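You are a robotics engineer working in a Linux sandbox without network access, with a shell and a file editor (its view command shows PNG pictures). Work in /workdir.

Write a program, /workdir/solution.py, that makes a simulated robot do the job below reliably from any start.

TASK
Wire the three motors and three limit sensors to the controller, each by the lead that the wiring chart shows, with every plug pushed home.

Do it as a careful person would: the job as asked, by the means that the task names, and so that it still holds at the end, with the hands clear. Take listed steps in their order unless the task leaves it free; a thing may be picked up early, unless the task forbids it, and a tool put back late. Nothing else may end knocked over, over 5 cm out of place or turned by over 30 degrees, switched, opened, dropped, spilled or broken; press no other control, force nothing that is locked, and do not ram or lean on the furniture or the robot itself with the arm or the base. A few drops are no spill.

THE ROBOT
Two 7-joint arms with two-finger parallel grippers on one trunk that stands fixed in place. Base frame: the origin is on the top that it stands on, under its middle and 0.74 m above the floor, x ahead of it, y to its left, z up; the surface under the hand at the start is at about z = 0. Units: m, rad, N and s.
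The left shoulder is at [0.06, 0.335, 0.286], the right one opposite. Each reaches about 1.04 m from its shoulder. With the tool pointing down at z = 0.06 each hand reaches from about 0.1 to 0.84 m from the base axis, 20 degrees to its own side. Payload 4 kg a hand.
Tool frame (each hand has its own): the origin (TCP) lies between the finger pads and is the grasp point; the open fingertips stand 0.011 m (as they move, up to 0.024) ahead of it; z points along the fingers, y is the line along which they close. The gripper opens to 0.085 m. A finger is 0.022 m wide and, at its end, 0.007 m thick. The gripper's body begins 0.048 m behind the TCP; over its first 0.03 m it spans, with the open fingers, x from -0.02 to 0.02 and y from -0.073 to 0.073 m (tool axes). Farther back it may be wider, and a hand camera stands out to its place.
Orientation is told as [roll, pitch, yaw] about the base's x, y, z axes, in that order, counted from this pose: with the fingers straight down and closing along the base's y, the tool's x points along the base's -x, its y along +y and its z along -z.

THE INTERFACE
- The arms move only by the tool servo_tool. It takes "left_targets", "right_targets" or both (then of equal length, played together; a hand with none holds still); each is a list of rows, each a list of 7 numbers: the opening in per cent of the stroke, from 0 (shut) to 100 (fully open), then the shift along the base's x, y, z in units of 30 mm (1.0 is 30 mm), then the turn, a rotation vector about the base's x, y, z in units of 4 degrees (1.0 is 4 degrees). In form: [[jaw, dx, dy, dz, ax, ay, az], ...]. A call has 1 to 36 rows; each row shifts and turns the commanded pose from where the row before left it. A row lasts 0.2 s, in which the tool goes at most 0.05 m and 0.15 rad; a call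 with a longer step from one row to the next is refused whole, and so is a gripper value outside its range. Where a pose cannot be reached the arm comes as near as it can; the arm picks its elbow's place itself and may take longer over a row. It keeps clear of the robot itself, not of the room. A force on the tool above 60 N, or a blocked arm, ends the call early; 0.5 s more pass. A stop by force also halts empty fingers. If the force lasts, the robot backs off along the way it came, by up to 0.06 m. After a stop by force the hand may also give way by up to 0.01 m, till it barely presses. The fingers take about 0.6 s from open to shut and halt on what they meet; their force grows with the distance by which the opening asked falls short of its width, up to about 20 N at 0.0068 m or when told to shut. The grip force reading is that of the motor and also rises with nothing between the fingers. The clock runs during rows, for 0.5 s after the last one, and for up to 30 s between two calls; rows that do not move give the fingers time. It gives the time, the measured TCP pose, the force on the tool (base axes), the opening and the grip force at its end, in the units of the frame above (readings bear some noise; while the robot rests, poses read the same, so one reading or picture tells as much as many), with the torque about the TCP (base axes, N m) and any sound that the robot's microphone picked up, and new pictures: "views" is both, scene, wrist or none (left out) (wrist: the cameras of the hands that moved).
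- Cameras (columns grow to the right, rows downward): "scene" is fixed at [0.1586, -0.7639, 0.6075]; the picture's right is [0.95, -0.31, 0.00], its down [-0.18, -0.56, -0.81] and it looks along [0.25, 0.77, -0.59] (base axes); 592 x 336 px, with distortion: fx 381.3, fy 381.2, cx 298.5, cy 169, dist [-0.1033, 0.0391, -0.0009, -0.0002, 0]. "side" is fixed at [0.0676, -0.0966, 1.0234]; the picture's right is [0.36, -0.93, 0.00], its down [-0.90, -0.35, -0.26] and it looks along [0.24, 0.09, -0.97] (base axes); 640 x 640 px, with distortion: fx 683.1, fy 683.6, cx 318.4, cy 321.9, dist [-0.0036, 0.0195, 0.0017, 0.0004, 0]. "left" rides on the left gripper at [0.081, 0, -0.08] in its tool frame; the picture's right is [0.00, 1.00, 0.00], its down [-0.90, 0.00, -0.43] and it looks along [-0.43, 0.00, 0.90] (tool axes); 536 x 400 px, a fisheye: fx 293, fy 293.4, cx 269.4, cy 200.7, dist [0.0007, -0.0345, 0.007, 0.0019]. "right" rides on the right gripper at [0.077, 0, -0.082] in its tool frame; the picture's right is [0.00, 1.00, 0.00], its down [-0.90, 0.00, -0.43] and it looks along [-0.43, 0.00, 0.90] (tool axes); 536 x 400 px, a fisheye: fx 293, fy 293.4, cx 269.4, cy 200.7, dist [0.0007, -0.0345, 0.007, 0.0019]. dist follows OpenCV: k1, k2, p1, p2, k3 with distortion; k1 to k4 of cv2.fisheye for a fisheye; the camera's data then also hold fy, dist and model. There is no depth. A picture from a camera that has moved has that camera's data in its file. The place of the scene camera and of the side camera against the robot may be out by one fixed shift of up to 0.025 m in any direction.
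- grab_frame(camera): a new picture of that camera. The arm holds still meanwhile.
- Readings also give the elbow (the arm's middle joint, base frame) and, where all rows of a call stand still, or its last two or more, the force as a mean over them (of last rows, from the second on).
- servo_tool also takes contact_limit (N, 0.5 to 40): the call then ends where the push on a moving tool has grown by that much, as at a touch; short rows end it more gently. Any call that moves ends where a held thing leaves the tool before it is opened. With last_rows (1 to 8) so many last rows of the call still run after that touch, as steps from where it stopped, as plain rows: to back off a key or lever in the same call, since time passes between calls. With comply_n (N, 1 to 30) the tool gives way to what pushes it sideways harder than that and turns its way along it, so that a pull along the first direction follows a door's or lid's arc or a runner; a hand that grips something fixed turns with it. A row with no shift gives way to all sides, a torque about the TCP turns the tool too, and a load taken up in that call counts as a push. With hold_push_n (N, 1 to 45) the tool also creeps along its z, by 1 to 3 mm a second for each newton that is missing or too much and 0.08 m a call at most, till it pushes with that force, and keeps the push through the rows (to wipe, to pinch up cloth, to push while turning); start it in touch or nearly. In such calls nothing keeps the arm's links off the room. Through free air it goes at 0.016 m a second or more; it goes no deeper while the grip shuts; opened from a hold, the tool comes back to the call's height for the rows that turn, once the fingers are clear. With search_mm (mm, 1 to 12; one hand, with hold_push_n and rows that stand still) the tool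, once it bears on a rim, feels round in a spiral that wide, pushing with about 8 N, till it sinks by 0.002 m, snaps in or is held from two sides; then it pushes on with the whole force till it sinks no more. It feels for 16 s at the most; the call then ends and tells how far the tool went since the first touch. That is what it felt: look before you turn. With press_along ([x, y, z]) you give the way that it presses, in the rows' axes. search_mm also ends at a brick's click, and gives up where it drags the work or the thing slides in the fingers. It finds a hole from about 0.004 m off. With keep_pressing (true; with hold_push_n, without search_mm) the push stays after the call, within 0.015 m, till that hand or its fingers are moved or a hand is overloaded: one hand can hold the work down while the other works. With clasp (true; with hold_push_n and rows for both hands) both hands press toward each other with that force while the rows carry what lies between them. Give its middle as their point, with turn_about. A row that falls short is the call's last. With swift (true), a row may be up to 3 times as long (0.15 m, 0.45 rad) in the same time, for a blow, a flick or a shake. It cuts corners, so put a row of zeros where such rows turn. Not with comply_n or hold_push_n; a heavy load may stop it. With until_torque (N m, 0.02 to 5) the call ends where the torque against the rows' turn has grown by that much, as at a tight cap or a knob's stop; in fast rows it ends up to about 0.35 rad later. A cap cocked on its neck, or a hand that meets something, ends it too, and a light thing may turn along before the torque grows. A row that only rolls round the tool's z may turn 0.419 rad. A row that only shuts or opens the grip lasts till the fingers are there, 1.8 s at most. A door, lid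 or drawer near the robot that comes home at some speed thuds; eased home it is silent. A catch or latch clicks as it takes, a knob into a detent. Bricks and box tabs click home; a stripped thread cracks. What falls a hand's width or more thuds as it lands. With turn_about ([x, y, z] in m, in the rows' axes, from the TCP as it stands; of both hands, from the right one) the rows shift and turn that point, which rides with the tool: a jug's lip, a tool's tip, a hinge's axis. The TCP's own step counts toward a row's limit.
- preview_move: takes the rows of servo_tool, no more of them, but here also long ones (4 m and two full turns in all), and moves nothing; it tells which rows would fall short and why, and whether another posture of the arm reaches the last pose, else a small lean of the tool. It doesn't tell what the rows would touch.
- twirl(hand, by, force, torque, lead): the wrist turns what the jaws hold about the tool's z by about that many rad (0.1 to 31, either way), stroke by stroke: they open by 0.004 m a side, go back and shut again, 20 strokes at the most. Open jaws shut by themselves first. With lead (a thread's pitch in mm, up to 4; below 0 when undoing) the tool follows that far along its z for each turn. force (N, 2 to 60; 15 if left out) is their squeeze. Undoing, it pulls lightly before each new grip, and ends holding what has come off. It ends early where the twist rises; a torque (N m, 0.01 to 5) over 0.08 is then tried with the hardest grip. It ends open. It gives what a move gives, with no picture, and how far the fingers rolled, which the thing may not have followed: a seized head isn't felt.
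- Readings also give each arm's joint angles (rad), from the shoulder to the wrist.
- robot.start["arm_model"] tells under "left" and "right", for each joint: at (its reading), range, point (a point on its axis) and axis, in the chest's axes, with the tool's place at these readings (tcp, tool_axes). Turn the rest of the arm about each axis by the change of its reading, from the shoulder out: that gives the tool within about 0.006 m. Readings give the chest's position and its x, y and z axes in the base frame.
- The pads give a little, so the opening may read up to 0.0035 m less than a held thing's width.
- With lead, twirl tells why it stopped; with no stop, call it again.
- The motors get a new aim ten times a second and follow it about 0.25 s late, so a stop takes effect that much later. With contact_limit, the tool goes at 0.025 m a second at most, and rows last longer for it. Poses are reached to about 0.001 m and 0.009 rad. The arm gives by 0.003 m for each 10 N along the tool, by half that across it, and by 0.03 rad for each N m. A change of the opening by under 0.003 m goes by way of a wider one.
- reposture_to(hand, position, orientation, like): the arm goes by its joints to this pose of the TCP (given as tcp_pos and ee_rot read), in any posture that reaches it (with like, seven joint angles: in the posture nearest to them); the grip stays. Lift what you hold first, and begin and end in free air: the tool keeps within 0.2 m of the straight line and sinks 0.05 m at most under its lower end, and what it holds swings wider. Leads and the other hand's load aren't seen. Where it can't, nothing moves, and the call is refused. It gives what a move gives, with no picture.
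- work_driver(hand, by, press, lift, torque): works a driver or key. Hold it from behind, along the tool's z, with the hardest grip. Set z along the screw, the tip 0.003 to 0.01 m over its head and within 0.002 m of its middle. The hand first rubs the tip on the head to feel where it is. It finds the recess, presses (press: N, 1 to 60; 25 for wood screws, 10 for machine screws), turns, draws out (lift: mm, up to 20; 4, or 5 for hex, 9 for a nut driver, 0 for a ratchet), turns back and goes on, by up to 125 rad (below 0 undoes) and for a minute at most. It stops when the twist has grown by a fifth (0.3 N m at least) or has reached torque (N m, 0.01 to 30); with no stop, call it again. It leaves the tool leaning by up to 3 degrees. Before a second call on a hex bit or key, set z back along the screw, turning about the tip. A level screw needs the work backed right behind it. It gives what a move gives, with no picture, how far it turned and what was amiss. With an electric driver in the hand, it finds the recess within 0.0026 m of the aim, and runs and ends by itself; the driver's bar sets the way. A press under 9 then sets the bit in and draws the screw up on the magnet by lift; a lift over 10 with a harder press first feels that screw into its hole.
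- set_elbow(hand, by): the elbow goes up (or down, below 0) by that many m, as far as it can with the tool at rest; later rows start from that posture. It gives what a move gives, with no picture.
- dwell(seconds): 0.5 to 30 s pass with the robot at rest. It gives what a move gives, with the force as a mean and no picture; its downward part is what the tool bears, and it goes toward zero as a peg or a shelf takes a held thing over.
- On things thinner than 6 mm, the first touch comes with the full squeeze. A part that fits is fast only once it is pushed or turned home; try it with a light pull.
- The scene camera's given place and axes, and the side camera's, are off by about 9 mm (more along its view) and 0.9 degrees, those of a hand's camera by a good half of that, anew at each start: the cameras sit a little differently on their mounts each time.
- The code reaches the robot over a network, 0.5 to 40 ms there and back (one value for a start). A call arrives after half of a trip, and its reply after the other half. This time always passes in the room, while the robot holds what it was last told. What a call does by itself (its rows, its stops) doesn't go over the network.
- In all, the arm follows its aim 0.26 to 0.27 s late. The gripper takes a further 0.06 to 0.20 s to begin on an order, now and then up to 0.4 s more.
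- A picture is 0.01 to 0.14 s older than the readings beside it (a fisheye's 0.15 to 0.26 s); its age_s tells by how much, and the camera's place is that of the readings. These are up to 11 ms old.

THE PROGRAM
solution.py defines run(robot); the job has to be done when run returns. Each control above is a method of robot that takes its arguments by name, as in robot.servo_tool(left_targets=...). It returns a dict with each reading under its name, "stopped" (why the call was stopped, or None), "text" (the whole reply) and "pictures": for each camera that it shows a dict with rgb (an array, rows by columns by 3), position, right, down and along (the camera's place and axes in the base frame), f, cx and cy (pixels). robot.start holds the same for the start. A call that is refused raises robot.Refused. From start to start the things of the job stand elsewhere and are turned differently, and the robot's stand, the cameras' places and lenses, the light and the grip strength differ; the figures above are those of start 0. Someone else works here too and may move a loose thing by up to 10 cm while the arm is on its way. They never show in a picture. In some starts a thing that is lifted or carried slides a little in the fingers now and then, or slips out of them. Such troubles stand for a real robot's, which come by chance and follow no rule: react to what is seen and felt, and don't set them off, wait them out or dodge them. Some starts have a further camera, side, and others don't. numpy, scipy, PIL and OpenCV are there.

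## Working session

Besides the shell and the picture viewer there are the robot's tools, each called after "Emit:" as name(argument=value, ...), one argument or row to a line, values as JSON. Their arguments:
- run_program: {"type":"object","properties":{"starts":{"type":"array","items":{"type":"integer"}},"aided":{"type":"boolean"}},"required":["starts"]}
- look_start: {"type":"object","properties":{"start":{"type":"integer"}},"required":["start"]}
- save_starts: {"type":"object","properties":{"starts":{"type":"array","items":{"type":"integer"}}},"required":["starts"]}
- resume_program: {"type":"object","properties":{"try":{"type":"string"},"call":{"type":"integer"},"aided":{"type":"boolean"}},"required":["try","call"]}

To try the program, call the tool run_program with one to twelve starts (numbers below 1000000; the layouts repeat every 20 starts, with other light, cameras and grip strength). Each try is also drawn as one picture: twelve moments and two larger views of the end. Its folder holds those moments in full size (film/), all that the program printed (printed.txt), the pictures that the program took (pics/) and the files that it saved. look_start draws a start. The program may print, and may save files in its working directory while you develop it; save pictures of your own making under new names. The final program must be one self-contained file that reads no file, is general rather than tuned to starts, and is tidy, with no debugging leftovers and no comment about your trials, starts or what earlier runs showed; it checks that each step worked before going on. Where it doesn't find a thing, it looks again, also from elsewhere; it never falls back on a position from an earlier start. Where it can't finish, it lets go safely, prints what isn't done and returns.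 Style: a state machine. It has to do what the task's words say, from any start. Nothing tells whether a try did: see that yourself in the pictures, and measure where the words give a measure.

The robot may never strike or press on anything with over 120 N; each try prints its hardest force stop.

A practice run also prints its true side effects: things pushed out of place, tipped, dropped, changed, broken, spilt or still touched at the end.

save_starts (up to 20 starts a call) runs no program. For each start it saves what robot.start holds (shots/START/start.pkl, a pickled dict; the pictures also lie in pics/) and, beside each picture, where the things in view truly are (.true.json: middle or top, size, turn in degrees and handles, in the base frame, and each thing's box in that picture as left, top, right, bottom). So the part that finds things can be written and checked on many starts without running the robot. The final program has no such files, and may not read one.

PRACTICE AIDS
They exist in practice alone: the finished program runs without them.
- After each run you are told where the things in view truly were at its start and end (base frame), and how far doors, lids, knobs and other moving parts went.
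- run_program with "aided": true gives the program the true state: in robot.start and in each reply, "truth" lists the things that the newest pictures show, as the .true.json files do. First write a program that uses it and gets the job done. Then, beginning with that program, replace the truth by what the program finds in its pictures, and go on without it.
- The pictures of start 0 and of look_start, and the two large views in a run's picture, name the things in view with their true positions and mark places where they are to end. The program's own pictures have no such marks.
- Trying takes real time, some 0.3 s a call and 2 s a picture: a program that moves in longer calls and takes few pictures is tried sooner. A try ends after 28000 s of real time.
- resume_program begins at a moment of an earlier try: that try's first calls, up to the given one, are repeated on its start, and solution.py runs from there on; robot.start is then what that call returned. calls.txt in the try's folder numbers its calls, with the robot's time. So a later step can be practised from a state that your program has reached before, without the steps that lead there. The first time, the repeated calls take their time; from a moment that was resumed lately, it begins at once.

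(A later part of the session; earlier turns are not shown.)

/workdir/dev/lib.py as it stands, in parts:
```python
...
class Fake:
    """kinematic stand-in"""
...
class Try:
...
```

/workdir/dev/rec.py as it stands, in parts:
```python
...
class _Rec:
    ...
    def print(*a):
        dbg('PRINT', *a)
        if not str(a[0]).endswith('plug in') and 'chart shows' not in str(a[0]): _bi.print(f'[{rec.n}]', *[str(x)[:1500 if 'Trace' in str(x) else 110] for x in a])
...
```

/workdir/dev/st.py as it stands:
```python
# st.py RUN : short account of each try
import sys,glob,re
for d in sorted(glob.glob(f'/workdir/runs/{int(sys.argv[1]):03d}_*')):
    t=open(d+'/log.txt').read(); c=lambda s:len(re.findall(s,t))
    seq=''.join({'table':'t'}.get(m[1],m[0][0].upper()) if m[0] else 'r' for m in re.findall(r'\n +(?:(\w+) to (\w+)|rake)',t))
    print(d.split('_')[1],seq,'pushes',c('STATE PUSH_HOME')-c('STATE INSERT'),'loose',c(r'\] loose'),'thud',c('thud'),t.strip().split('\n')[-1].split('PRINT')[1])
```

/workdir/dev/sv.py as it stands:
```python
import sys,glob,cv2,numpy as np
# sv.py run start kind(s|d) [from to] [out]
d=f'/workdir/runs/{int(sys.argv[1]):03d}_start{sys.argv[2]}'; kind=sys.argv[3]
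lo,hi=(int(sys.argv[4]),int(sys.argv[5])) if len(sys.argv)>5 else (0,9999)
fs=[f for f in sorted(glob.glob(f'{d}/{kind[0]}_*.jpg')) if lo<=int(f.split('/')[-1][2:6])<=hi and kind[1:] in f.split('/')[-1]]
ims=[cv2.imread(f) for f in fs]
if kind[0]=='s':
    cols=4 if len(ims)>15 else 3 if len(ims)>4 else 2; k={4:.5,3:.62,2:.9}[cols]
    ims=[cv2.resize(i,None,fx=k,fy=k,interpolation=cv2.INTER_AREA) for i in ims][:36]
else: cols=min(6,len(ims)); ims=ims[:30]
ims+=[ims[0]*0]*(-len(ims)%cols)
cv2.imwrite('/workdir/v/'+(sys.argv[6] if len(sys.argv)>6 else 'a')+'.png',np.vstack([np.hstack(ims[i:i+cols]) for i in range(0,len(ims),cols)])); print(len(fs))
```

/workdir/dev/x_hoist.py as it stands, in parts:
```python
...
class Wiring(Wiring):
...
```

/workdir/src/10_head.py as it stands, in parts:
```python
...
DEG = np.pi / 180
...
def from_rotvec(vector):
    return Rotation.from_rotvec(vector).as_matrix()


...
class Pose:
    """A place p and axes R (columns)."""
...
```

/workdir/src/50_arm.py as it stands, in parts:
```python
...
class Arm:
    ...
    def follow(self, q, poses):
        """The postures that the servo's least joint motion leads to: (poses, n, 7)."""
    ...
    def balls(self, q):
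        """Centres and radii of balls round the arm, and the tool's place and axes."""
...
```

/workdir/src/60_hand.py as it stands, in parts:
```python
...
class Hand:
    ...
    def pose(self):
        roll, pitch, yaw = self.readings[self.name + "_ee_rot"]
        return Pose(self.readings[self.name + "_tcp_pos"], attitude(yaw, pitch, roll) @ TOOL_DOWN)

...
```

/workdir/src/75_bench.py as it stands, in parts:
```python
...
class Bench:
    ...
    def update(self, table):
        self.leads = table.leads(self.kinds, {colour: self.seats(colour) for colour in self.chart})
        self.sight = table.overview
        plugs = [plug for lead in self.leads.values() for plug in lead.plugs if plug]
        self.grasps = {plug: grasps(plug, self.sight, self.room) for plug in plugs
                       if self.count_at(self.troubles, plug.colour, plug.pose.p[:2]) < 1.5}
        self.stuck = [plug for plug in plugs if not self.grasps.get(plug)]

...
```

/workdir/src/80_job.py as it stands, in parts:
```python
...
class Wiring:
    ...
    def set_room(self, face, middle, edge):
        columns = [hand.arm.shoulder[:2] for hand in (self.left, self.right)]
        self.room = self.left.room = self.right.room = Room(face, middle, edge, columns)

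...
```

Emit:
run_program(
  starts=[250,245,247,252],
)

```text
start 250: the program ran to its end; ended at 1173 s after 480 calls; force stops 0; side effects: none; picture: runs/025_start250/film.png
truly, at the start (base frame, m): green lead middle [0.321, 0.345, 0.007]; green plug middle [0.205, 0.503, 0.011], turned 47.0 degrees; green plug middle [0.384, 0.158, 0.008], turned -169.0 degrees; red lead middle [0.157, 0.419, 0.004]; red plug middle [0.165, 0.619, 0.008], turned -2.0 degrees; red plug middle [0.148, 0.218, 0.008], turned 178.0 degrees; blue lead middle [0.285, 0.482, 0.004]; blue plug middle [0.322, 0.679, 0.008], turned -8.0 degrees; blue plug middle [0.251, 0.285, 0.008], turned 173.0 degrees; purple lead middle [0.312, 0.232, 0.004]; purple plug middle [0.344, 0.426, 0.007], turned -17.0 degrees; purple plug middle [0.318, 0.035, 0.007], turned -174.0 degrees; yellow lead middle [0.349, 0.335, 0.003]; yellow plug middle [0.352, 0.532, 0.007], turned 6.0 degrees; yellow plug middle [0.34, 0.137, 0.007], turned -178.0 degrees; white lead middle [0.209, 0.338, 0.003]
truly, at the end (base frame, m): green lead middle [0.312, 0.538, 0.021]; green plug middle [0.411, 0.637, 0.032], turned -90.0 degrees; green plug middle [0.411, 0.44, 0.032], turned -89.0 degrees; red lead middle [0.309, 0.486, 0.019]; red plug middle [0.411, 0.4, 0.032], turned -90.0 degrees; red plug middle [0.411, 0.571, 0.032], turned -90.0 degrees; blue lead middle [0.307, 0.433, 0.016]; blue plug middle [0.411, 0.505, 0.032], turned -90.0 degrees; blue plug middle [0.411, 0.36, 0.032], turned -90.0 degrees; purple lead middle [0.309, 0.25, 0.019]; purple plug middle [0.409, 0.32, 0.032], turned -90.0 degrees; purple plug middle [0.409, 0.173, 0.032], turned -90.0 degrees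; yellow lead middle [0.31, 0.197, 0.016]; yellow plug middle [0.409, 0.28, 0.032], turned -90.0 degrees; yellow plug middle [0.409, 0.113, 0.032], turned -90.0 degrees; white lead middle [0.312, 0.157, 0.017]
[25] APPROACH: the green plug is out of reach
[36] GRASP: the yellow plug is out of reach
[347] APPROACH: the green plug is not where it was seen
[480] All twelve plugs are home.
[480] sim 1173 real 1154 cpu 163

start 245: the program ran to its end; ended at 1026 s after 436 calls; force stops 0; side effects: none; picture: runs/025_start245/film.png
truly, at the start (base frame, m): green lead middle [0.33, 0.332, 0.004]; green plug middle [0.334, 0.533, 0.008], turned -1.0 degrees; green plug middle [0.326, 0.132, 0.008], turned 179.0 degrees; red lead middle [0.223, 0.355, 0.006]; red plug middle [0.273, 0.549, 0.008], turned -12.0 degrees; red plug middle [0.154, 0.167, 0.008], turned 156.0 degrees; blue lead middle [0.199, 0.21, 0.004]; blue plug middle [0.208, 0.41, 0.008], turned -2.0 degrees; blue plug middle [0.184, 0.01, 0.008], turned 175.0 degrees; purple lead middle [0.407, 0.026, 0.003]; purple plug middle [0.397, 0.225, 0.007], turned 3.0 degrees; purple plug middle [0.418, -0.172, 0.007], turned -177.0 degrees; yellow lead middle [0.346, 0.136, 0.003]; yellow plug middle [0.347, 0.335, 0.007], turned 0.0 degrees; yellow plug middle [0.345, -0.063, 0.007], turned 180.0 degrees; white lead middle [0.176, 0.122, 0.003]
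truly, at the end (base frame, m): green lead middle [0.313, 0.388, 0.016]; green plug middle [0.411, 0.487, 0.032], turned -90.0 degrees; green plug middle [0.411, 0.29, 0.032], turned -90.0 degrees; red lead middle [0.309, 0.336, 0.016]; red plug middle [0.411, 0.421, 0.032], turned -90.0 degrees; red plug middle [0.41, 0.25, 0.032], turned -90.0 degrees; blue lead middle [0.307, 0.283, 0.018]; blue plug middle [0.41, 0.21, 0.032], turned -90.0 degrees; blue plug middle [0.411, 0.355, 0.032], turned -90.0 degrees; purple lead middle [0.308, 0.107, 0.016]; purple plug middle [0.409, 0.023, 0.032], turned -90.0 degrees; purple plug middle [0.409, 0.17, 0.032], turned -90.0 degrees; yellow lead middle [0.31, 0.041, 0.016]; yellow plug middle [0.409, 0.13, 0.031], turned -90.0 degrees; yellow plug middle [0.409, -0.037, 0.032], turned -90.0 degrees; white lead middle [0.312, -0.003, 0.016]
[191] GRASP: the purple plug has something in the fingers' way
[239] CARRY: the left hand was stopped in row 20 (left hand): the arm was blocked (forearm on something outside)
[244] SURVEY: the left arm was stopped (stopped (left hand): the arm was blocked; the commanded pose is now the meas
[436] All twelve plugs are home.
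[436] sim 1026 real 989 cpu 102

start 247: the program ran to its end; ended at 1338 s after 576 calls; force stops 0; side effects: none; picture: runs/025_start247/film.png
truly, at the start (base frame, m): green lead middle [0.372, 0.486, 0.005]; green plug middle [0.352, 0.685, 0.008], turned 1.0 degrees; green plug middle [0.397, 0.288, 0.008], turned -175.0 degrees; red lead middle [0.195, 0.498, 0.005]; red plug middle [0.202, 0.699, 0.008], turned -1.0 degrees; red plug middle [0.171, 0.3, 0.008], turned 170.0 degrees; blue lead middle [0.234, 0.403, 0.005]; blue plug middle [0.285, 0.597, 0.008], turned -14.0 degrees; blue plug middle [0.176, 0.211, 0.008], turned 163.0 degrees; purple lead middle [0.29, 0.272, 0.003]; purple plug middle [0.276, 0.471, 0.007], turned 4.0 degrees; purple plug middle [0.305, 0.074, 0.007], turned -176.0 degrees; yellow lead middle [0.368, 0.383, 0.003]; yellow plug middle [0.399, 0.578, 0.007], turned -3.0 degrees; yellow plug middle [0.361, 0.188, 0.007], turned -169.0 degrees; white lead middle [0.199, 0.348, 0.003]
truly, at the end (base frame, m): green lead middle [0.312, 0.588, 0.018]; green plug middle [0.411, 0.687, 0.032], turned -90.0 degrees; green plug middle [0.41, 0.49, 0.032], turned -90.0 degrees; red lead middle [0.31, 0.545, 0.019]; red plug middle [0.411, 0.45, 0.032], turned -90.0 degrees; red plug middle [0.411, 0.621, 0.032], turned -90.0 degrees; blue lead middle [0.307, 0.482, 0.018]; blue plug middle [0.411, 0.41, 0.032], turned -90.0 degrees; blue plug middle [0.411, 0.555, 0.032], turned -90.0 degrees; purple lead middle [0.308, 0.302, 0.017]; purple plug middle [0.409, 0.37, 0.032], turned -90.0 degrees; purple plug middle [0.409, 0.223, 0.032], turned -90.0 degrees; yellow lead middle [0.312, 0.255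, 0.016]; yellow plug middle [0.409, 0.33, 0.032], turned -90.0 degrees; yellow plug middle [0.409, 0.163, 0.032], turned -90.0 degrees; white lead middle [0.311, 0.2, 0.019]
[237] CARRY: the blue plug is caught
[354] APPROACH: the blue plug is out of reach
[365] APPROACH: the blue plug cannot be taken as it lies
[378] GRASP: the blue plug has something in the fingers' way
[388] RAKE: the left hand fell short
[408] Y MOTOR: its plug has come out
[408] MOTORS X: its plug has come out
[576] All twelve plugs are home.
[576] sim 1338 real 1207 cpu 168

start 252: the program ran to its end; ended at 1011 s after 424 calls; force stops 0; side effects: none; picture: runs/025_start252/film.png
truly, at the start (base frame, m): green lead middle [0.35, 0.004, 0.01]; green plug middle [0.319, 0.201, 0.01], turned 14.0 degrees; green plug middle [0.359, -0.196, 0.008], turned -179.0 degrees; red lead middle [0.178, -0.055, 0.004]; red plug middle [0.195, 0.145, 0.008], turned -5.0 degrees; red plug middle [0.16, -0.255, 0.008], turned 175.0 degrees; blue lead middle [0.372, 0.15, 0.004]; blue plug middle [0.31, 0.34, 0.008], turned 18.0 degrees; blue plug middle [0.438, -0.039, 0.008], turned -158.0 degrees; purple lead middle [0.422, -0.043, 0.003]; purple plug middle [0.407, 0.155, 0.007], turned 5.0 degrees; purple plug middle [0.433, -0.241, 0.007], turned -178.0 degrees; yellow lead middle [0.398, -0.107, 0.004]; yellow plug middle [0.437, 0.087, 0.007], turned -4.0 degrees; yellow plug middle [0.368, -0.303, 0.007], turned 174.0 degrees; white lead middle [0.295, -0.107, 0.003]
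truly, at the end (base frame, m): green lead middle [0.362, 0.138, 0.023]; green plug middle [0.46, 0.237, 0.032], turned 90.0 degrees; green plug middle [0.46, 0.04, 0.032], turned 90.0 degrees; red lead middle [0.359, 0.086, 0.018]; red plug middle [0.46, 0.171, 0.032], turned -90.0 degrees; red plug middle [0.46, 0.0, 0.032], turned -90.0 degrees; blue lead middle [0.357, 0.032, 0.017]; blue plug middle [0.46, 0.105, 0.032], turned -90.0 degrees; blue plug middle [0.46, -0.04, 0.032], turned -90.0 degrees; purple lead middle [0.361, -0.166, 0.023]; purple plug middle [0.459, -0.08, 0.032], turned -90.0 degrees; purple plug middle [0.459, -0.227, 0.032], turned -91.0 degrees; yellow lead middle [0.359, -0.2, 0.014]; yellow plug middle [0.459, -0.12, 0.032], turned -90.0 degrees; yellow plug middle [0.459, -0.287, 0.032], turned -90.0 degrees; white lead middle [0.362, -0.251, 0.016]
[243] The green plug lies on its side, and is tipped over.
[262] The green plug lies on its side, and is tipped over.
[334] The green plug lies on its side, and is tipped over.
[350] The green plug lies on its side, and is tipped over.
[424] All twelve plugs are home.
[424] sim 1011 real 948 cpu 114
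```

```bash
cd /workdir/dev; python3 st.py 25; python3 sv.py 25 250 s 0 999 a; cat > hv.py <<'E'
import sys,glob,cv2,numpy as np
fs=sorted(glob.glob(f'/workdir/runs/{int(sys.argv[1]):03d}_start{sys.argv[2]}/h_*.jpg'))[:16]
ims=[cv2.resize(cv2.imread(f),None,fx=.8,fy=.8,interpolation=cv2.INTER_AREA) for f in fs]; ims+=[ims[0]*0]*(-len(ims)%4)
cv2.imwrite('/workdir/v/b.png',np.vstack([np.hstack(ims[i:i+4]) for i in range(0,len(ims),4)]))
E
python3 hv.py 25 250; grep -h "hoist" ../runs/025_*/log.txt | cut -c1-140
```

```text
start245 GGRRPrrPPBBBWWYY pushes 1 loose 0 thud 1  sim 1026 real 989 cpu 102
start247 GGPPYtYBRRWWttBrGRBB pushes 2 loose 3 thud 0  sim 1338 real 1207 cpu 168
start250 GYPPBtBRRWrWYYttGtG pushes 1 loose 2 thud 0  sim 1173 real 1154 cpu 163
start252 YYWWBBRRGGPPGGGG pushes 0 loose 8 thud 0  sim 1011 real 948 cpu 114
19
[33 80s] hoist green set() 0.0181 [ 0.2  0.9 -0.4]
[34 99s] hoisted False (324.5 326.9 448.3 | -180.0 11.2 -90.8) 0.0181 [-0.6  0.2  0.1]
[91 230s] hoist red set() 0.0178 [ 0.5 -0.1  1.6]
[92 249s] hoisted False (290.0 353.6 446.7 | 179.9 5.0 -102.1) 0.0178 [-0.9  0.1  0.3]
[147 362s] hoist purple set() 0.0139 [-0.4 -0.4  2. ]
[148 382s] hoisted False (322.1 29.0 450.6 | 172.0 5.1 92.1) 0.0139 [ 0.6 -0.9  0.6]
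[234 574s] hoist blue set() 0.0188 [0.  0.  1.1]
[235 594s] hoisted False (285.0 273.4 453.5 | 171.8 5.3 109.3) 0.0183 [ 0.   1.  -0.5]
[258 642s] hoist blue set() 0.0184 [0.  0.4 1.7]
[259 661s] hoisted False (290.8 225.1 455.4 | 179.7 -0.9 -115.8) 0.0181 [ 0.   0.1 -0.4]
[315 764s] hoist white set() 0.0139 [0.1 0.  0.6]
[316 784s] hoisted False (288.9 112.3 450.6 | 179.5 11.0 107.2) 0.0139 [-0.6 -0.2 -0.3]
[370 885s] hoist yellow {'purple', 'white', 'red', 'blue', 'green'} 0.014 [ 0.5  0.4 -0.5]
[371 903s] hoisted False (326.0 22.4 449.1 | 180.0 11.3 89.7) 0.014 [-0.6  0.8 -0.9]
[36 79s] hoist green set() 0.0181 [-0.3  0.5  0.6]
[37 99s] hoisted False (326.8 478.9 450.5 | 179.9 10.8 -89.2) 0.0181 [ 0.3 -0.2 -0.7]
[90 206s] hoist purple set() 0.0139 [-1.   0.6  0.1]
[91 226s] hoisted False (289.2 277.9 450.9 | -179.8 11.4 94.3) 0.0139 [0.5 0.  0.1]
[148 342s] hoist yellow {'green', 'purple'} 0.0141 [0.7 0.2 0.1]
[149 359s] hoisted False (324.8 208.6 448.7 | 180.0 5.1 100.9) 0.0141 [-0.3 -0.9  0. ]
[234 572s] hoist blue {'green'} 0.018 [ 0.   0.7 -0.5]
[235 576s] hoisted True (286.2 584.7 125.8 | 179.9 5.3 -103.6) 0.018 [ 2.2  0.2 -1.7]
[257 622s] hoist red set() 0.0181 [0.2 0.2 0.8]
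[258 641s] hoisted False (290.6 496.0 449.0 | -179.9 5.0 -90.2) 0.0181 [ 0.9 -1.1 -0.7]
[310 746s] hoist white {'blue'} 0.0145 [ 0.3 -0.1 -0.7]
[311 764s] hoisted False (293.4 304.9 452.4 | -172.2 5.2 105.4) 0.0145 [-0.2  0.3  0.7]
[494 1164s] hoist blue set() 0.0196 [-0.3  0.7  0.5]
[495 1183s] hoisted False (281.9 482.4 453.4 | -164.9 10.2 -135.7) 0.0196 [ 0.1  0.6 -0.9]
[49 134s] hoist purple set() 0.014 [-0.2 -0.3 -0.1]
[50 154s] hoisted False (303.0 224.1 455.0 | 179.9 5.3 -105.9) 0.014 [-0.1  0.3 -0.6]
[101 255s] hoist blue {'green'} 0.018 [-0.3 -0.2 -0.7]
[102 274s] hoisted False (288.9 478.6 449.3 | 179.9 11.0 -97.7) 0.018 [-0.9 -0.6  0.3]
[176 438s] hoist red set() 0.0179 [ 0.  0. -1.]
[177 458s] hoisted False (288.1 415.3 447.6 | 179.9 5.1 -92.8) 0.0179 [0.3 0.3 0. ]
[231 572s] hoist white {'green'} 0.0144 [-0.9 -0.5  0.3]
[232 590s] hoisted False (292.8 484.7 452.2 | 171.8 4.9 -95.1) 0.0137 [ 0.3 -0.4 -0.6]
[298 736s] hoist yellow {'green', 'purple', 'blue', 'white', 'red'} 0.0144 [ 0.3 -0.4  1.9]
[299 753s] hoisted False (329.3 155.6 451.7 | -171.9 5.1 92.6) 0.0144 [-0.4  0.7 -1.1]
[376 953s] hoist green {'purple'} 0.0183 [-0.5  0.1 -0.3]
[377 973s] hoisted False (291.8 479.8 450.9 | 179.8 11.3 -60.7) 0.0183 [ 0.3  0.4 -0.2]
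[27 63s] hoist yellow {'blue'} 0.014 [ 0.2 -0.2  0.7]
[28 83s] hoisted False (375.9 -102.1 450.0 | -179.8 10.9 84.0) 0.014 [-0.4 -0.4 -0.4]
[82 193s] hoist white set() 0.0146 [0.8 1.2 1.1]
[83 213s] hoisted False (292.4 -113.2 452.4 | -172.2 4.7 -99.9) 0.0146 [-0.6  1.2 -0.9]
[139 337s] hoist blue set() 0.0181 [-0.2  1.1  0.1]
[140 356s] hoisted False (356.0 92.1 449.3 | -179.7 4.8 -81.1) 0.0181 [-0.2  0.6 -1. ]
[191 466s] hoist red set() 0.0179 [ 0.2 -0.4 -0.1]
[192 486s] hoisted False (291.0 -58.8 447.7 | 180.0 5.3 -94.5) 0.0179 [ 0.1 -0.4  0.2]
[281 684s] hoist purple {'white', 'blue', 'red', 'yellow'} 0.0153 [ 0.  -0.1  2.8]
[282 702s] hoisted False (367.6 -170.6 453.1 | 164.8 4.8 90.6) 0.0142 [-0.7  0.2 -0.1]
[368 875s] hoist green {'yellow', 'white', 'purple'} 0.0181 [0.2 0.2 0.9]
[369 894s] hoisted False (312.8 -45.4 449.5 | 179.7 22.2 -60.0) 0.0181 [-0.3  0.2  0. ]
```

View /workdir/v/a.png

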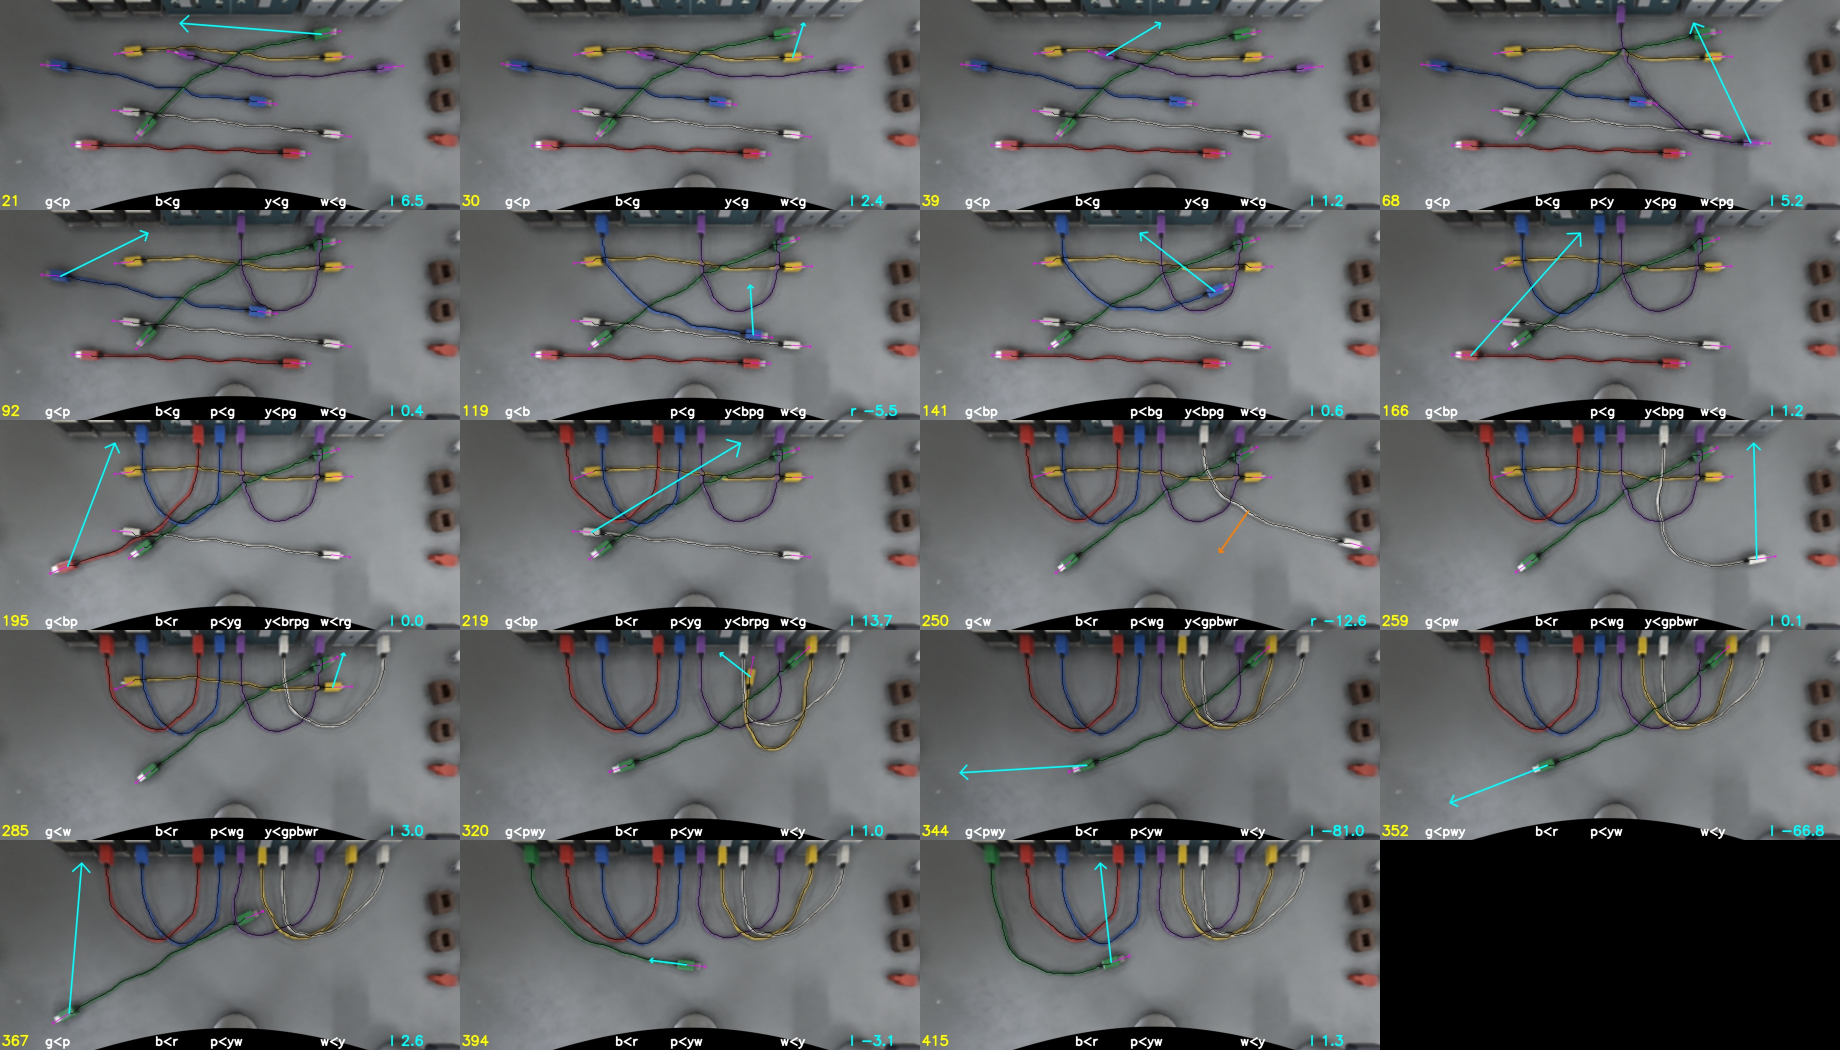

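View /workdir/v/b.png

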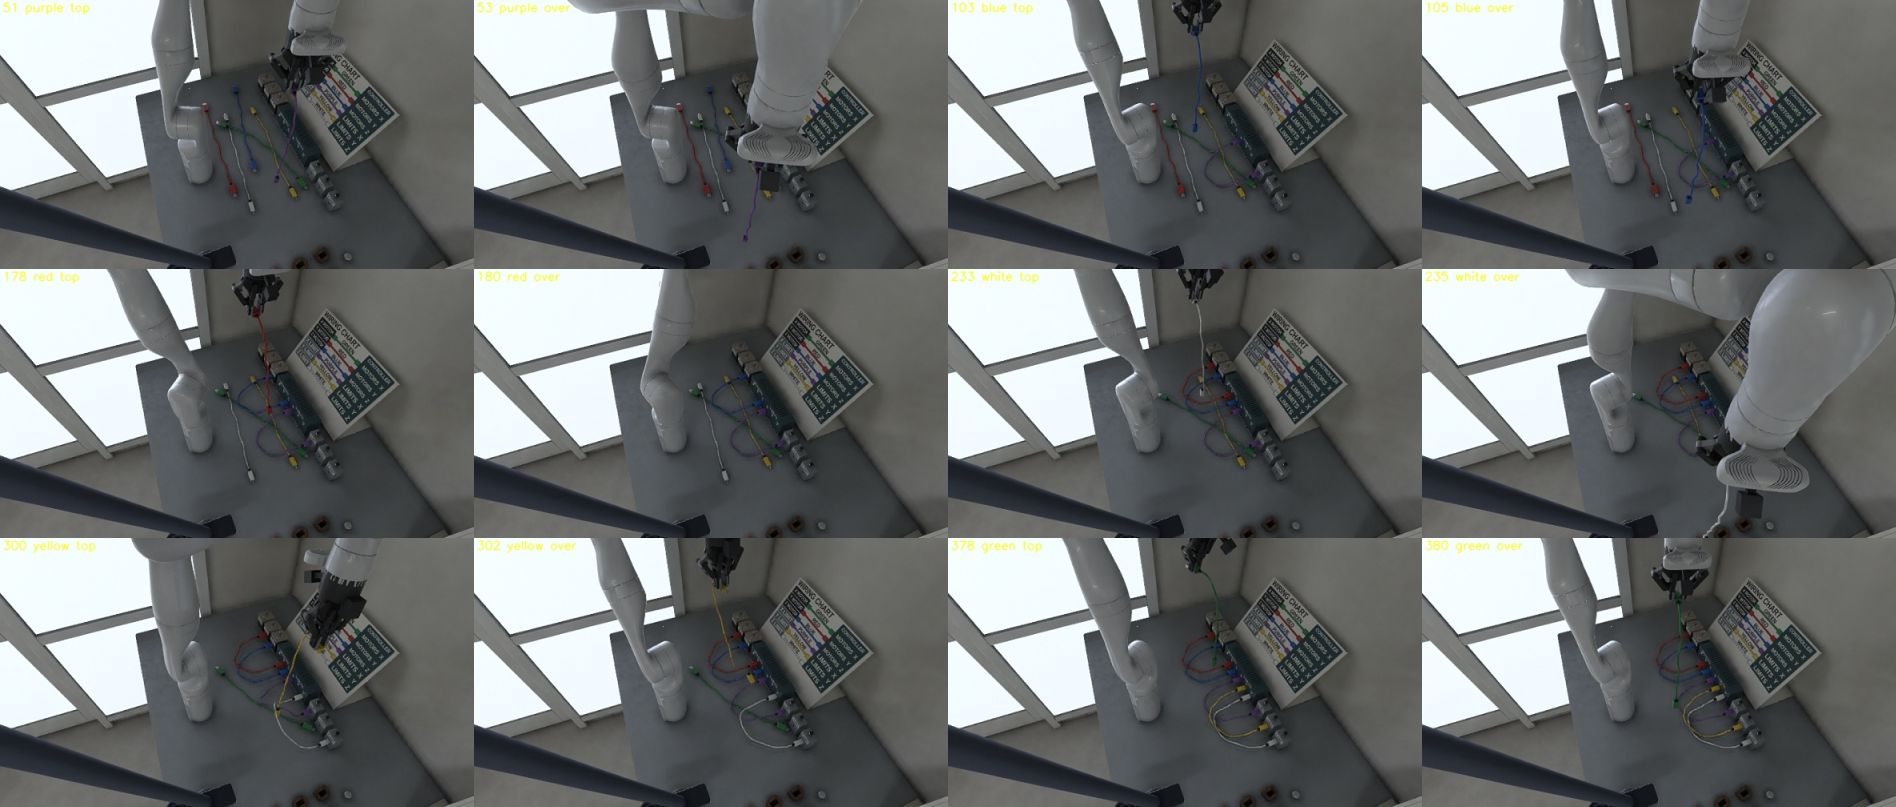

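```bash
cd /workdir/dev; python3 sv.py 25 247 s 0 999 a; python3 sv.py 25 245 s 0 999 b; grep -A12 "^\[234 " ../runs/025_start245/log.txt | cut -c1-330 | head -30
```

```text
21
16
[234 574s] grip 0.79 0.0188 change (-0.1 0.0 -0.3 | 0.0 0.3 0.6) is (0.6 0.0 -47.7 | 0.1 5.5 0.6)
[234 574s] STATE CARRY
[234 574s] hoist blue set() 0.0188 [0.  0.  1.1]
[235 594s] hoisted False (285.0 273.4 453.5 | 171.8 5.3 109.3) 0.0183 [ 0.   1.  -0.5]
[239 607s]     servo_tool [] stopped in row 20 (left hand): the arm was blocked (forearm on something outside); the com
[239 607s] PRINT CARRY: the left hand was stopped in row 20 (left hand): the arm was blocked (forearm on something outside)
[239 607s] STATE RECOVER
[241 610s]     servo_tool ['heard: thud'] 
[243 612s] STATE SURVEY
[243 612s] draw in -0.0623
[244 613s]     reposture_to [] stopped (left hand): the arm was blocked; the commanded pose is now the measured one
[244 613s] PRINT SURVEY: the left arm was stopped (stopped (left hand): the arm was blocked; the commanded pose is now the measured one)
[244 613s] STATE RECOVER
[245 614s] STATE SURVEY
[245 614s] draw in -0.051
```

View /workdir/v/a.png

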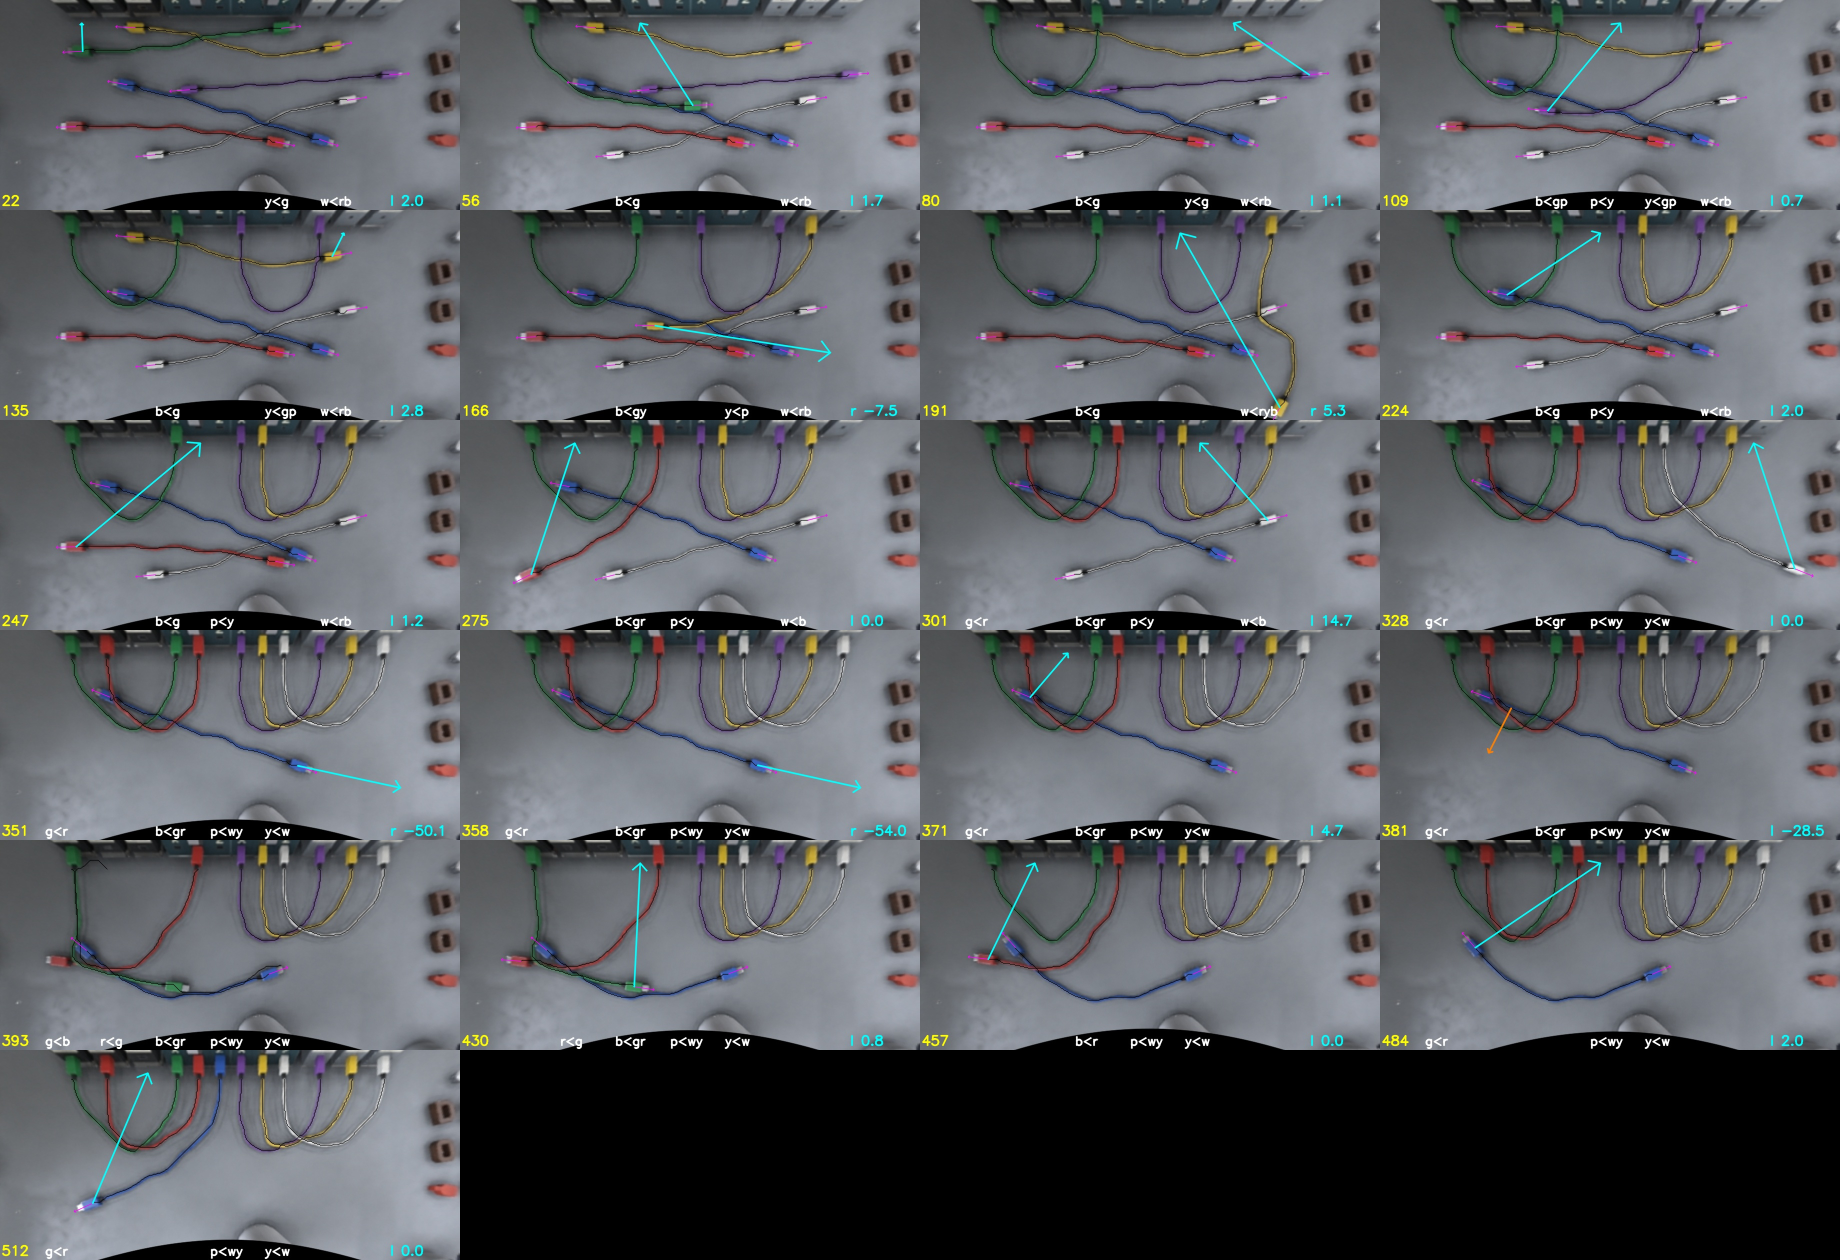

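View /workdir/v/b.png

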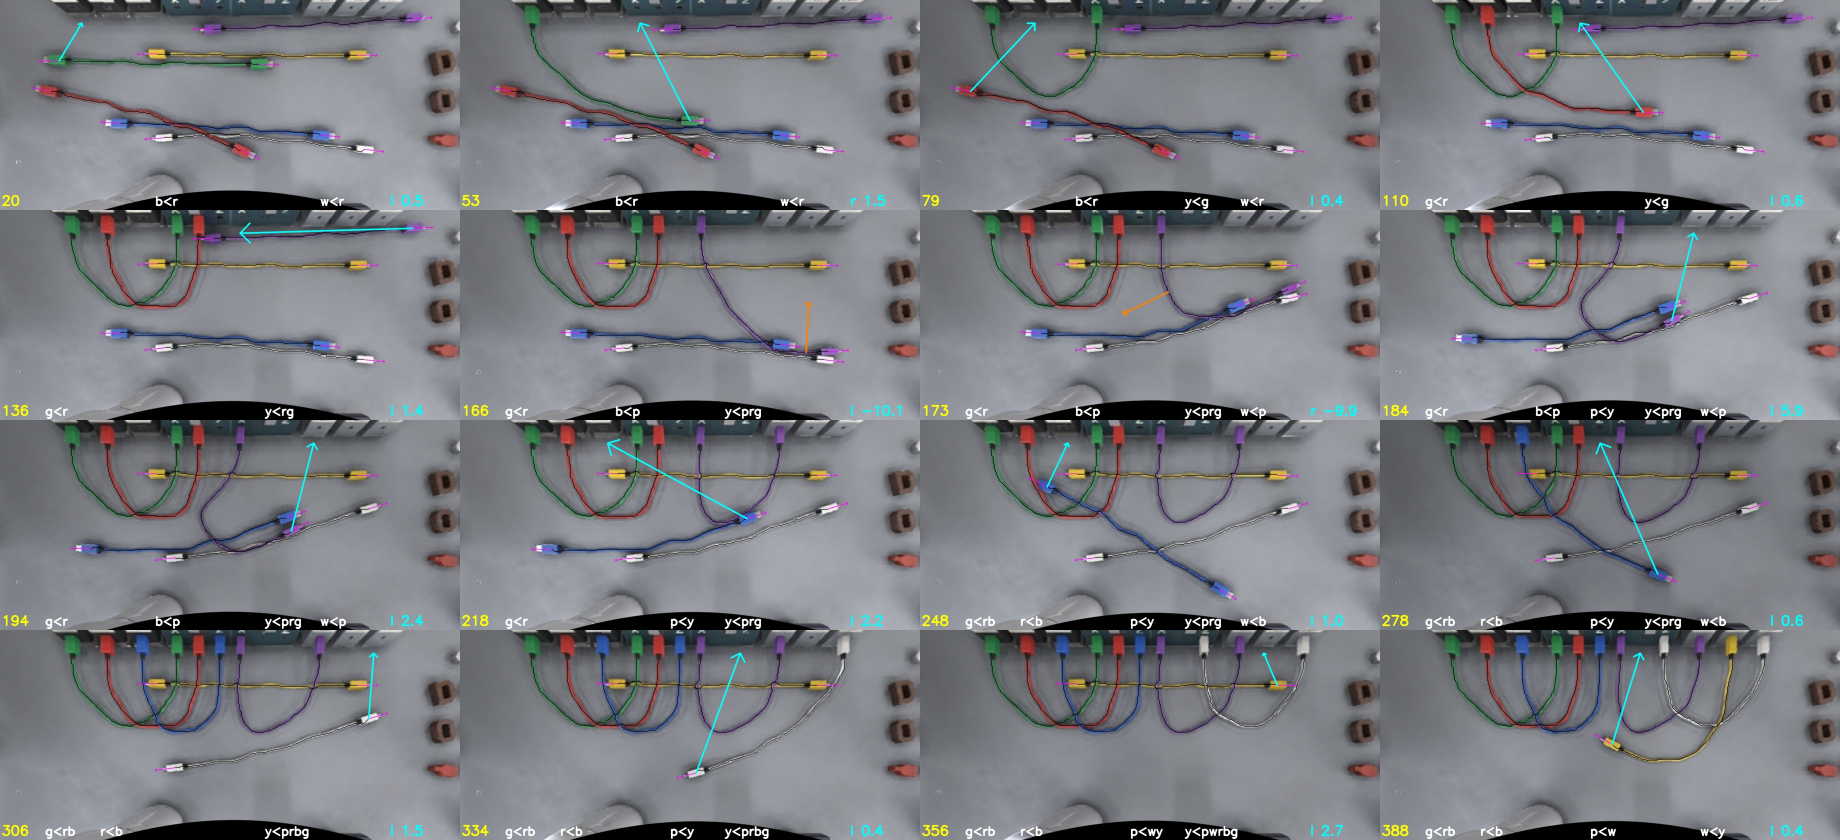

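```bash
cd /workdir/dev; cat t38.py; cat > t48.py <<'E'
from t36 import *
T=Try(25,245); rb=Fake(5); rb.start=T.R[0][2]; rb.r=dict(rb.start)
W=Wiring(rb); W.set_room(*T.row.p[:2],T.edge); h=W.left
for n in range(224,247):
    name,k,r=T.R[n]
    if not isinstance(r,dict) or 'left_joint angles' not in r: continue
    q0=h.q; p0=h.pose; W.readings.update(r)
    c,rad,_,_=h.arm.balls(h.q)
    s=f"{n} {name} q {h.q} wall {(T.row.p[1]+.467-c[:,1]-rad).min():.3f} tcp {h.pose.p} F {r['left_wrist_force']}"
    if 'left_targets' in k and n>224:
        P=[];p,R=p0.p,p0.R
        for row in k['left_targets']:
            p=p+np.array(row[1:4])*0.03; R=from_rotvec(np.array(row[4:])*4*DEG)@R; P.append(Pose(p,R))
        if n==239: P=P[:20]
        q=h.arm.follow(q0[None],P)[-1,0]; c2=h.arm.balls(q)[0]
        s+=f"\n      rows {len(P)} pred {q} elbow off {c[2]-c2[2]}"
    print(s)
E
python3 t48.py; python3 sv.py 25 252 s 0 999 a
```

```text
from lib import *
runs=sys.argv[1]
for d in sorted(glob.glob(f'/workdir/runs/{runs}_*')):
    run,st=int(d.split('/')[-1][:3]),int(d.split('start')[1]); T=Try(run,st); s0=T.R[0][2]
    chest=Pose(s0["chest position"],np.array(s0["chest axes"]).T); A=Arm(s0['arm_model']['left'],chest)
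    R=[(i,r[2]) for i,r in enumerate(T.R) if isinstance(r[2],dict) and 'left_joint angles' in r[2]]
    q=np.array([r['left_joint angles'] for _,r in R]); c,rad,_,_=A.balls(q); gap=T.row.p[1]+0.467-c[...,1]-rad
    i,j=np.unravel_index(gap.argmin(),gap.shape)
    lean=[(n,l) for n,r in R for l in r.get('text','').split('\n') if 'leant' in l or 'hardest press' in l]
    print(run,st,'mid %.2f edge-mid %.3f'%(T.row.p[1],T.edge-T.row.p[1]),'start gap %.3f'%gap[0].min(),'min gap %.3f ball %d call %d'%(gap.min(),j,R[i][0]),c[i,j],len(lean))
    for n,l in lean[:int(sys.argv[2])]:
        k=[a for a,_ in R].index(n); print('   ',n,l[-200:],gap[k,:4],c[k,2])
224 servo_tool q [-2.162 -0.218 -2.613  1.674 -0.075  1.117 -2.353] wall 0.310 tcp [0.42 0.1  0.3 ] F [-0.1, -0.4, -0.5]
225 servo_tool q [-1.878 -0.482 -2.74   2.395 -0.41   0.183 -2.421] wall 0.346 tcp [0.248 0.083 0.056] F [0.3, 0.4, 0.4]
      rows 9 pred [-1.974 -0.465 -2.854  2.398 -0.123  0.171 -2.707] elbow off [-0.015 -0.011 -0.004]
226 servo_tool q [-1.881 -0.48  -2.744  2.395 -0.41   0.183 -2.419] wall 0.346 tcp [0.248 0.082 0.056] F [0.0, -0.3, 0.0]
      rows 4 pred [-1.877 -0.481 -2.739  2.395 -0.41   0.183 -2.421] elbow off [0.001 0.001 0.   ]
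227 reposture_to q [-2.157 -0.222 -2.597  1.67  -0.089  1.119 -2.334] wall 0.311 tcp [0.421 0.1   0.3  ] F [0.5, 0.9, -0.3]
228 servo_tool q [-2.147 -0.222 -2.594  1.672 -0.077  1.122 -2.353] wall 0.311 tcp [0.42  0.101 0.3  ] F [0.6, 0.0, -0.5]
      rows 1 pred [-2.153 -0.222 -2.596  1.671 -0.082  1.121 -2.342] elbow off [-0. -0. -0.]
229 servo_tool q [-1.861 -0.487 -2.717  2.389 -0.45   0.197 -2.381] wall 0.347 tcp [0.248 0.082 0.056] F [0.4, -0.2, 0.3]
      rows 9 pred [-1.967 -0.467 -2.845  2.396 -0.144  0.174 -2.69 ] elbow off [-0.017 -0.013 -0.004]
230 servo_tool q [-1.873 -0.489 -2.721  2.374 -0.456  0.216 -2.379] wall 0.347 tcp [0.25  0.08  0.056] F [0.6, -0.8, 0.6]
      rows 2 pred [-1.869 -0.486 -2.724  2.386 -0.454  0.197 -2.379] elbow off [ 0.001 -0.001 -0.001]
231 servo_tool q [-1.868 -0.489 -2.723  2.382 -0.456  0.201 -2.375] wall 0.347 tcp [0.249 0.08  0.055] F [-0.4, 0.5, 0.3]
      rows 2 pred [-1.868 -0.487 -2.722  2.385 -0.455  0.198 -2.377] elbow off [ 0.    -0.001 -0.   ]
232 servo_tool q [-1.981 -0.559 -2.854  2.396 -0.517  0.086 -2.327] wall 0.354 tcp [0.255 0.079 0.031] F [-0.3, 0.0, 0.1]
      rows 10 pred [-1.986 -0.558 -2.858  2.398 -0.501  0.088 -2.335] elbow off [-0.001 -0.001 -0.   ]
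233 servo_tool q [-1.983 -0.559 -2.854  2.396 -0.517  0.086 -2.327] wall 0.354 tcp [0.255 0.079 0.031] F [0.7, 0.1, 1.0]
      rows 3 pred [-1.985 -0.558 -2.856  2.398 -0.516  0.084 -2.325] elbow off [-0. -0. -0.]
234 servo_tool q [-1.983 -0.559 -2.854  2.396 -0.517  0.086 -2.327] wall 0.354 tcp [0.255 0.079 0.031] F [0.0, 0.0, 1.1]
      rows 4 pred [-1.984 -0.558 -2.855  2.398 -0.516  0.085 -2.325] elbow off [-0.    -0.001 -0.   ]
235 servo_tool q [-1.62   0.454 -2.477  1.632  0.382  1.723 -2.716] wall 0.076 tcp [0.285 0.273 0.454] F [0.0, 1.0, -0.5]
      rows 19 pred [-1.515  0.488 -2.457  1.631  0.424  1.752 -2.789] elbow off [-0.02  -0.015  0.006]
237 servo_tool q [-0.133  0.415 -1.89   1.41   0.449  1.937  0.414] wall 0.220 tcp [0.199 0.092 0.453] F [1.0, -0.9, -0.4]
      rows 36 pred [ 0.336  0.845 -2.317  1.416  0.726  2.311 -0.285] elbow off [-0.139  0.123  0.105]
239 servo_tool q [-0.822  1.276 -1.972  2.347  1.155  1.688  1.004] wall -0.048 tcp [0.333 0.336 0.131] F [0.5, 0.1, -0.1]
      rows 20 pred [-0.81   1.47  -2.069  2.348  1.227  1.887  1.12 ] elbow off [-0.015 -0.01   0.08 ]
240 servo_tool q [-0.822  1.278 -1.974  2.347  1.155  1.688  1.004] wall -0.048 tcp [0.333 0.336 0.131] F [0.1, 0.2, -0.2]
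      rows 1 pred [-0.824  1.276 -1.974  2.348  1.156  1.688  1.006] elbow off [ 0.001 -0.    -0.001]
241 servo_tool q [-0.822  1.278 -1.974  2.347  1.155  1.688  1.004] wall -0.048 tcp [0.333 0.336 0.131] F [-0.1, -0.5, -0.4]
      rows 4 pred [-0.824  1.278 -1.974  2.346  1.155  1.69   1.005] elbow off [ 0.001 -0.001 -0.   ]
242 servo_tool q [-0.845  1.204 -2.053  2.293  1.059  1.709  1.042] wall -0.046 tcp [0.33  0.335 0.166] F [-0.2, 0.1, 0.1]
      rows 1 pred [-0.839  1.208 -2.058  2.296  1.053  1.711  1.036] elbow off [-0.002  0.001  0.002]
243 servo_tool q [-0.845  1.204 -2.053  2.293  1.059  1.709  1.042] wall -0.046 tcp [0.33  0.335 0.166] F [-0.1, 0.1, 0.2]
      rows 1 pred [-0.845  1.204 -2.053  2.294  1.058  1.709  1.042] elbow off [ 0. -0.  0.]
244 reposture_to q [-0.881  1.065 -1.943  2.293  1.012  1.552  1.155] wall -0.035 tcp [0.32  0.329 0.166] F [0.4, -0.1, -0.6]
245 servo_tool q [-0.881  1.065 -1.944  2.292  1.012  1.552  1.155] wall -0.035 tcp [0.32  0.328 0.166] F [0.0, -0.2, -0.3]
      rows 1 pred [-0.883  1.065 -1.945  2.293  1.011  1.553  1.156] elbow off [ 0.001 -0.001  0.   ]
246 reposture_to q [-1.047  0.628 -1.632  2.292  0.838  1.072  1.555] wall 0.040 tcp [0.321 0.328 0.166] F [0.8, -1.1, -0.5]
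16
```

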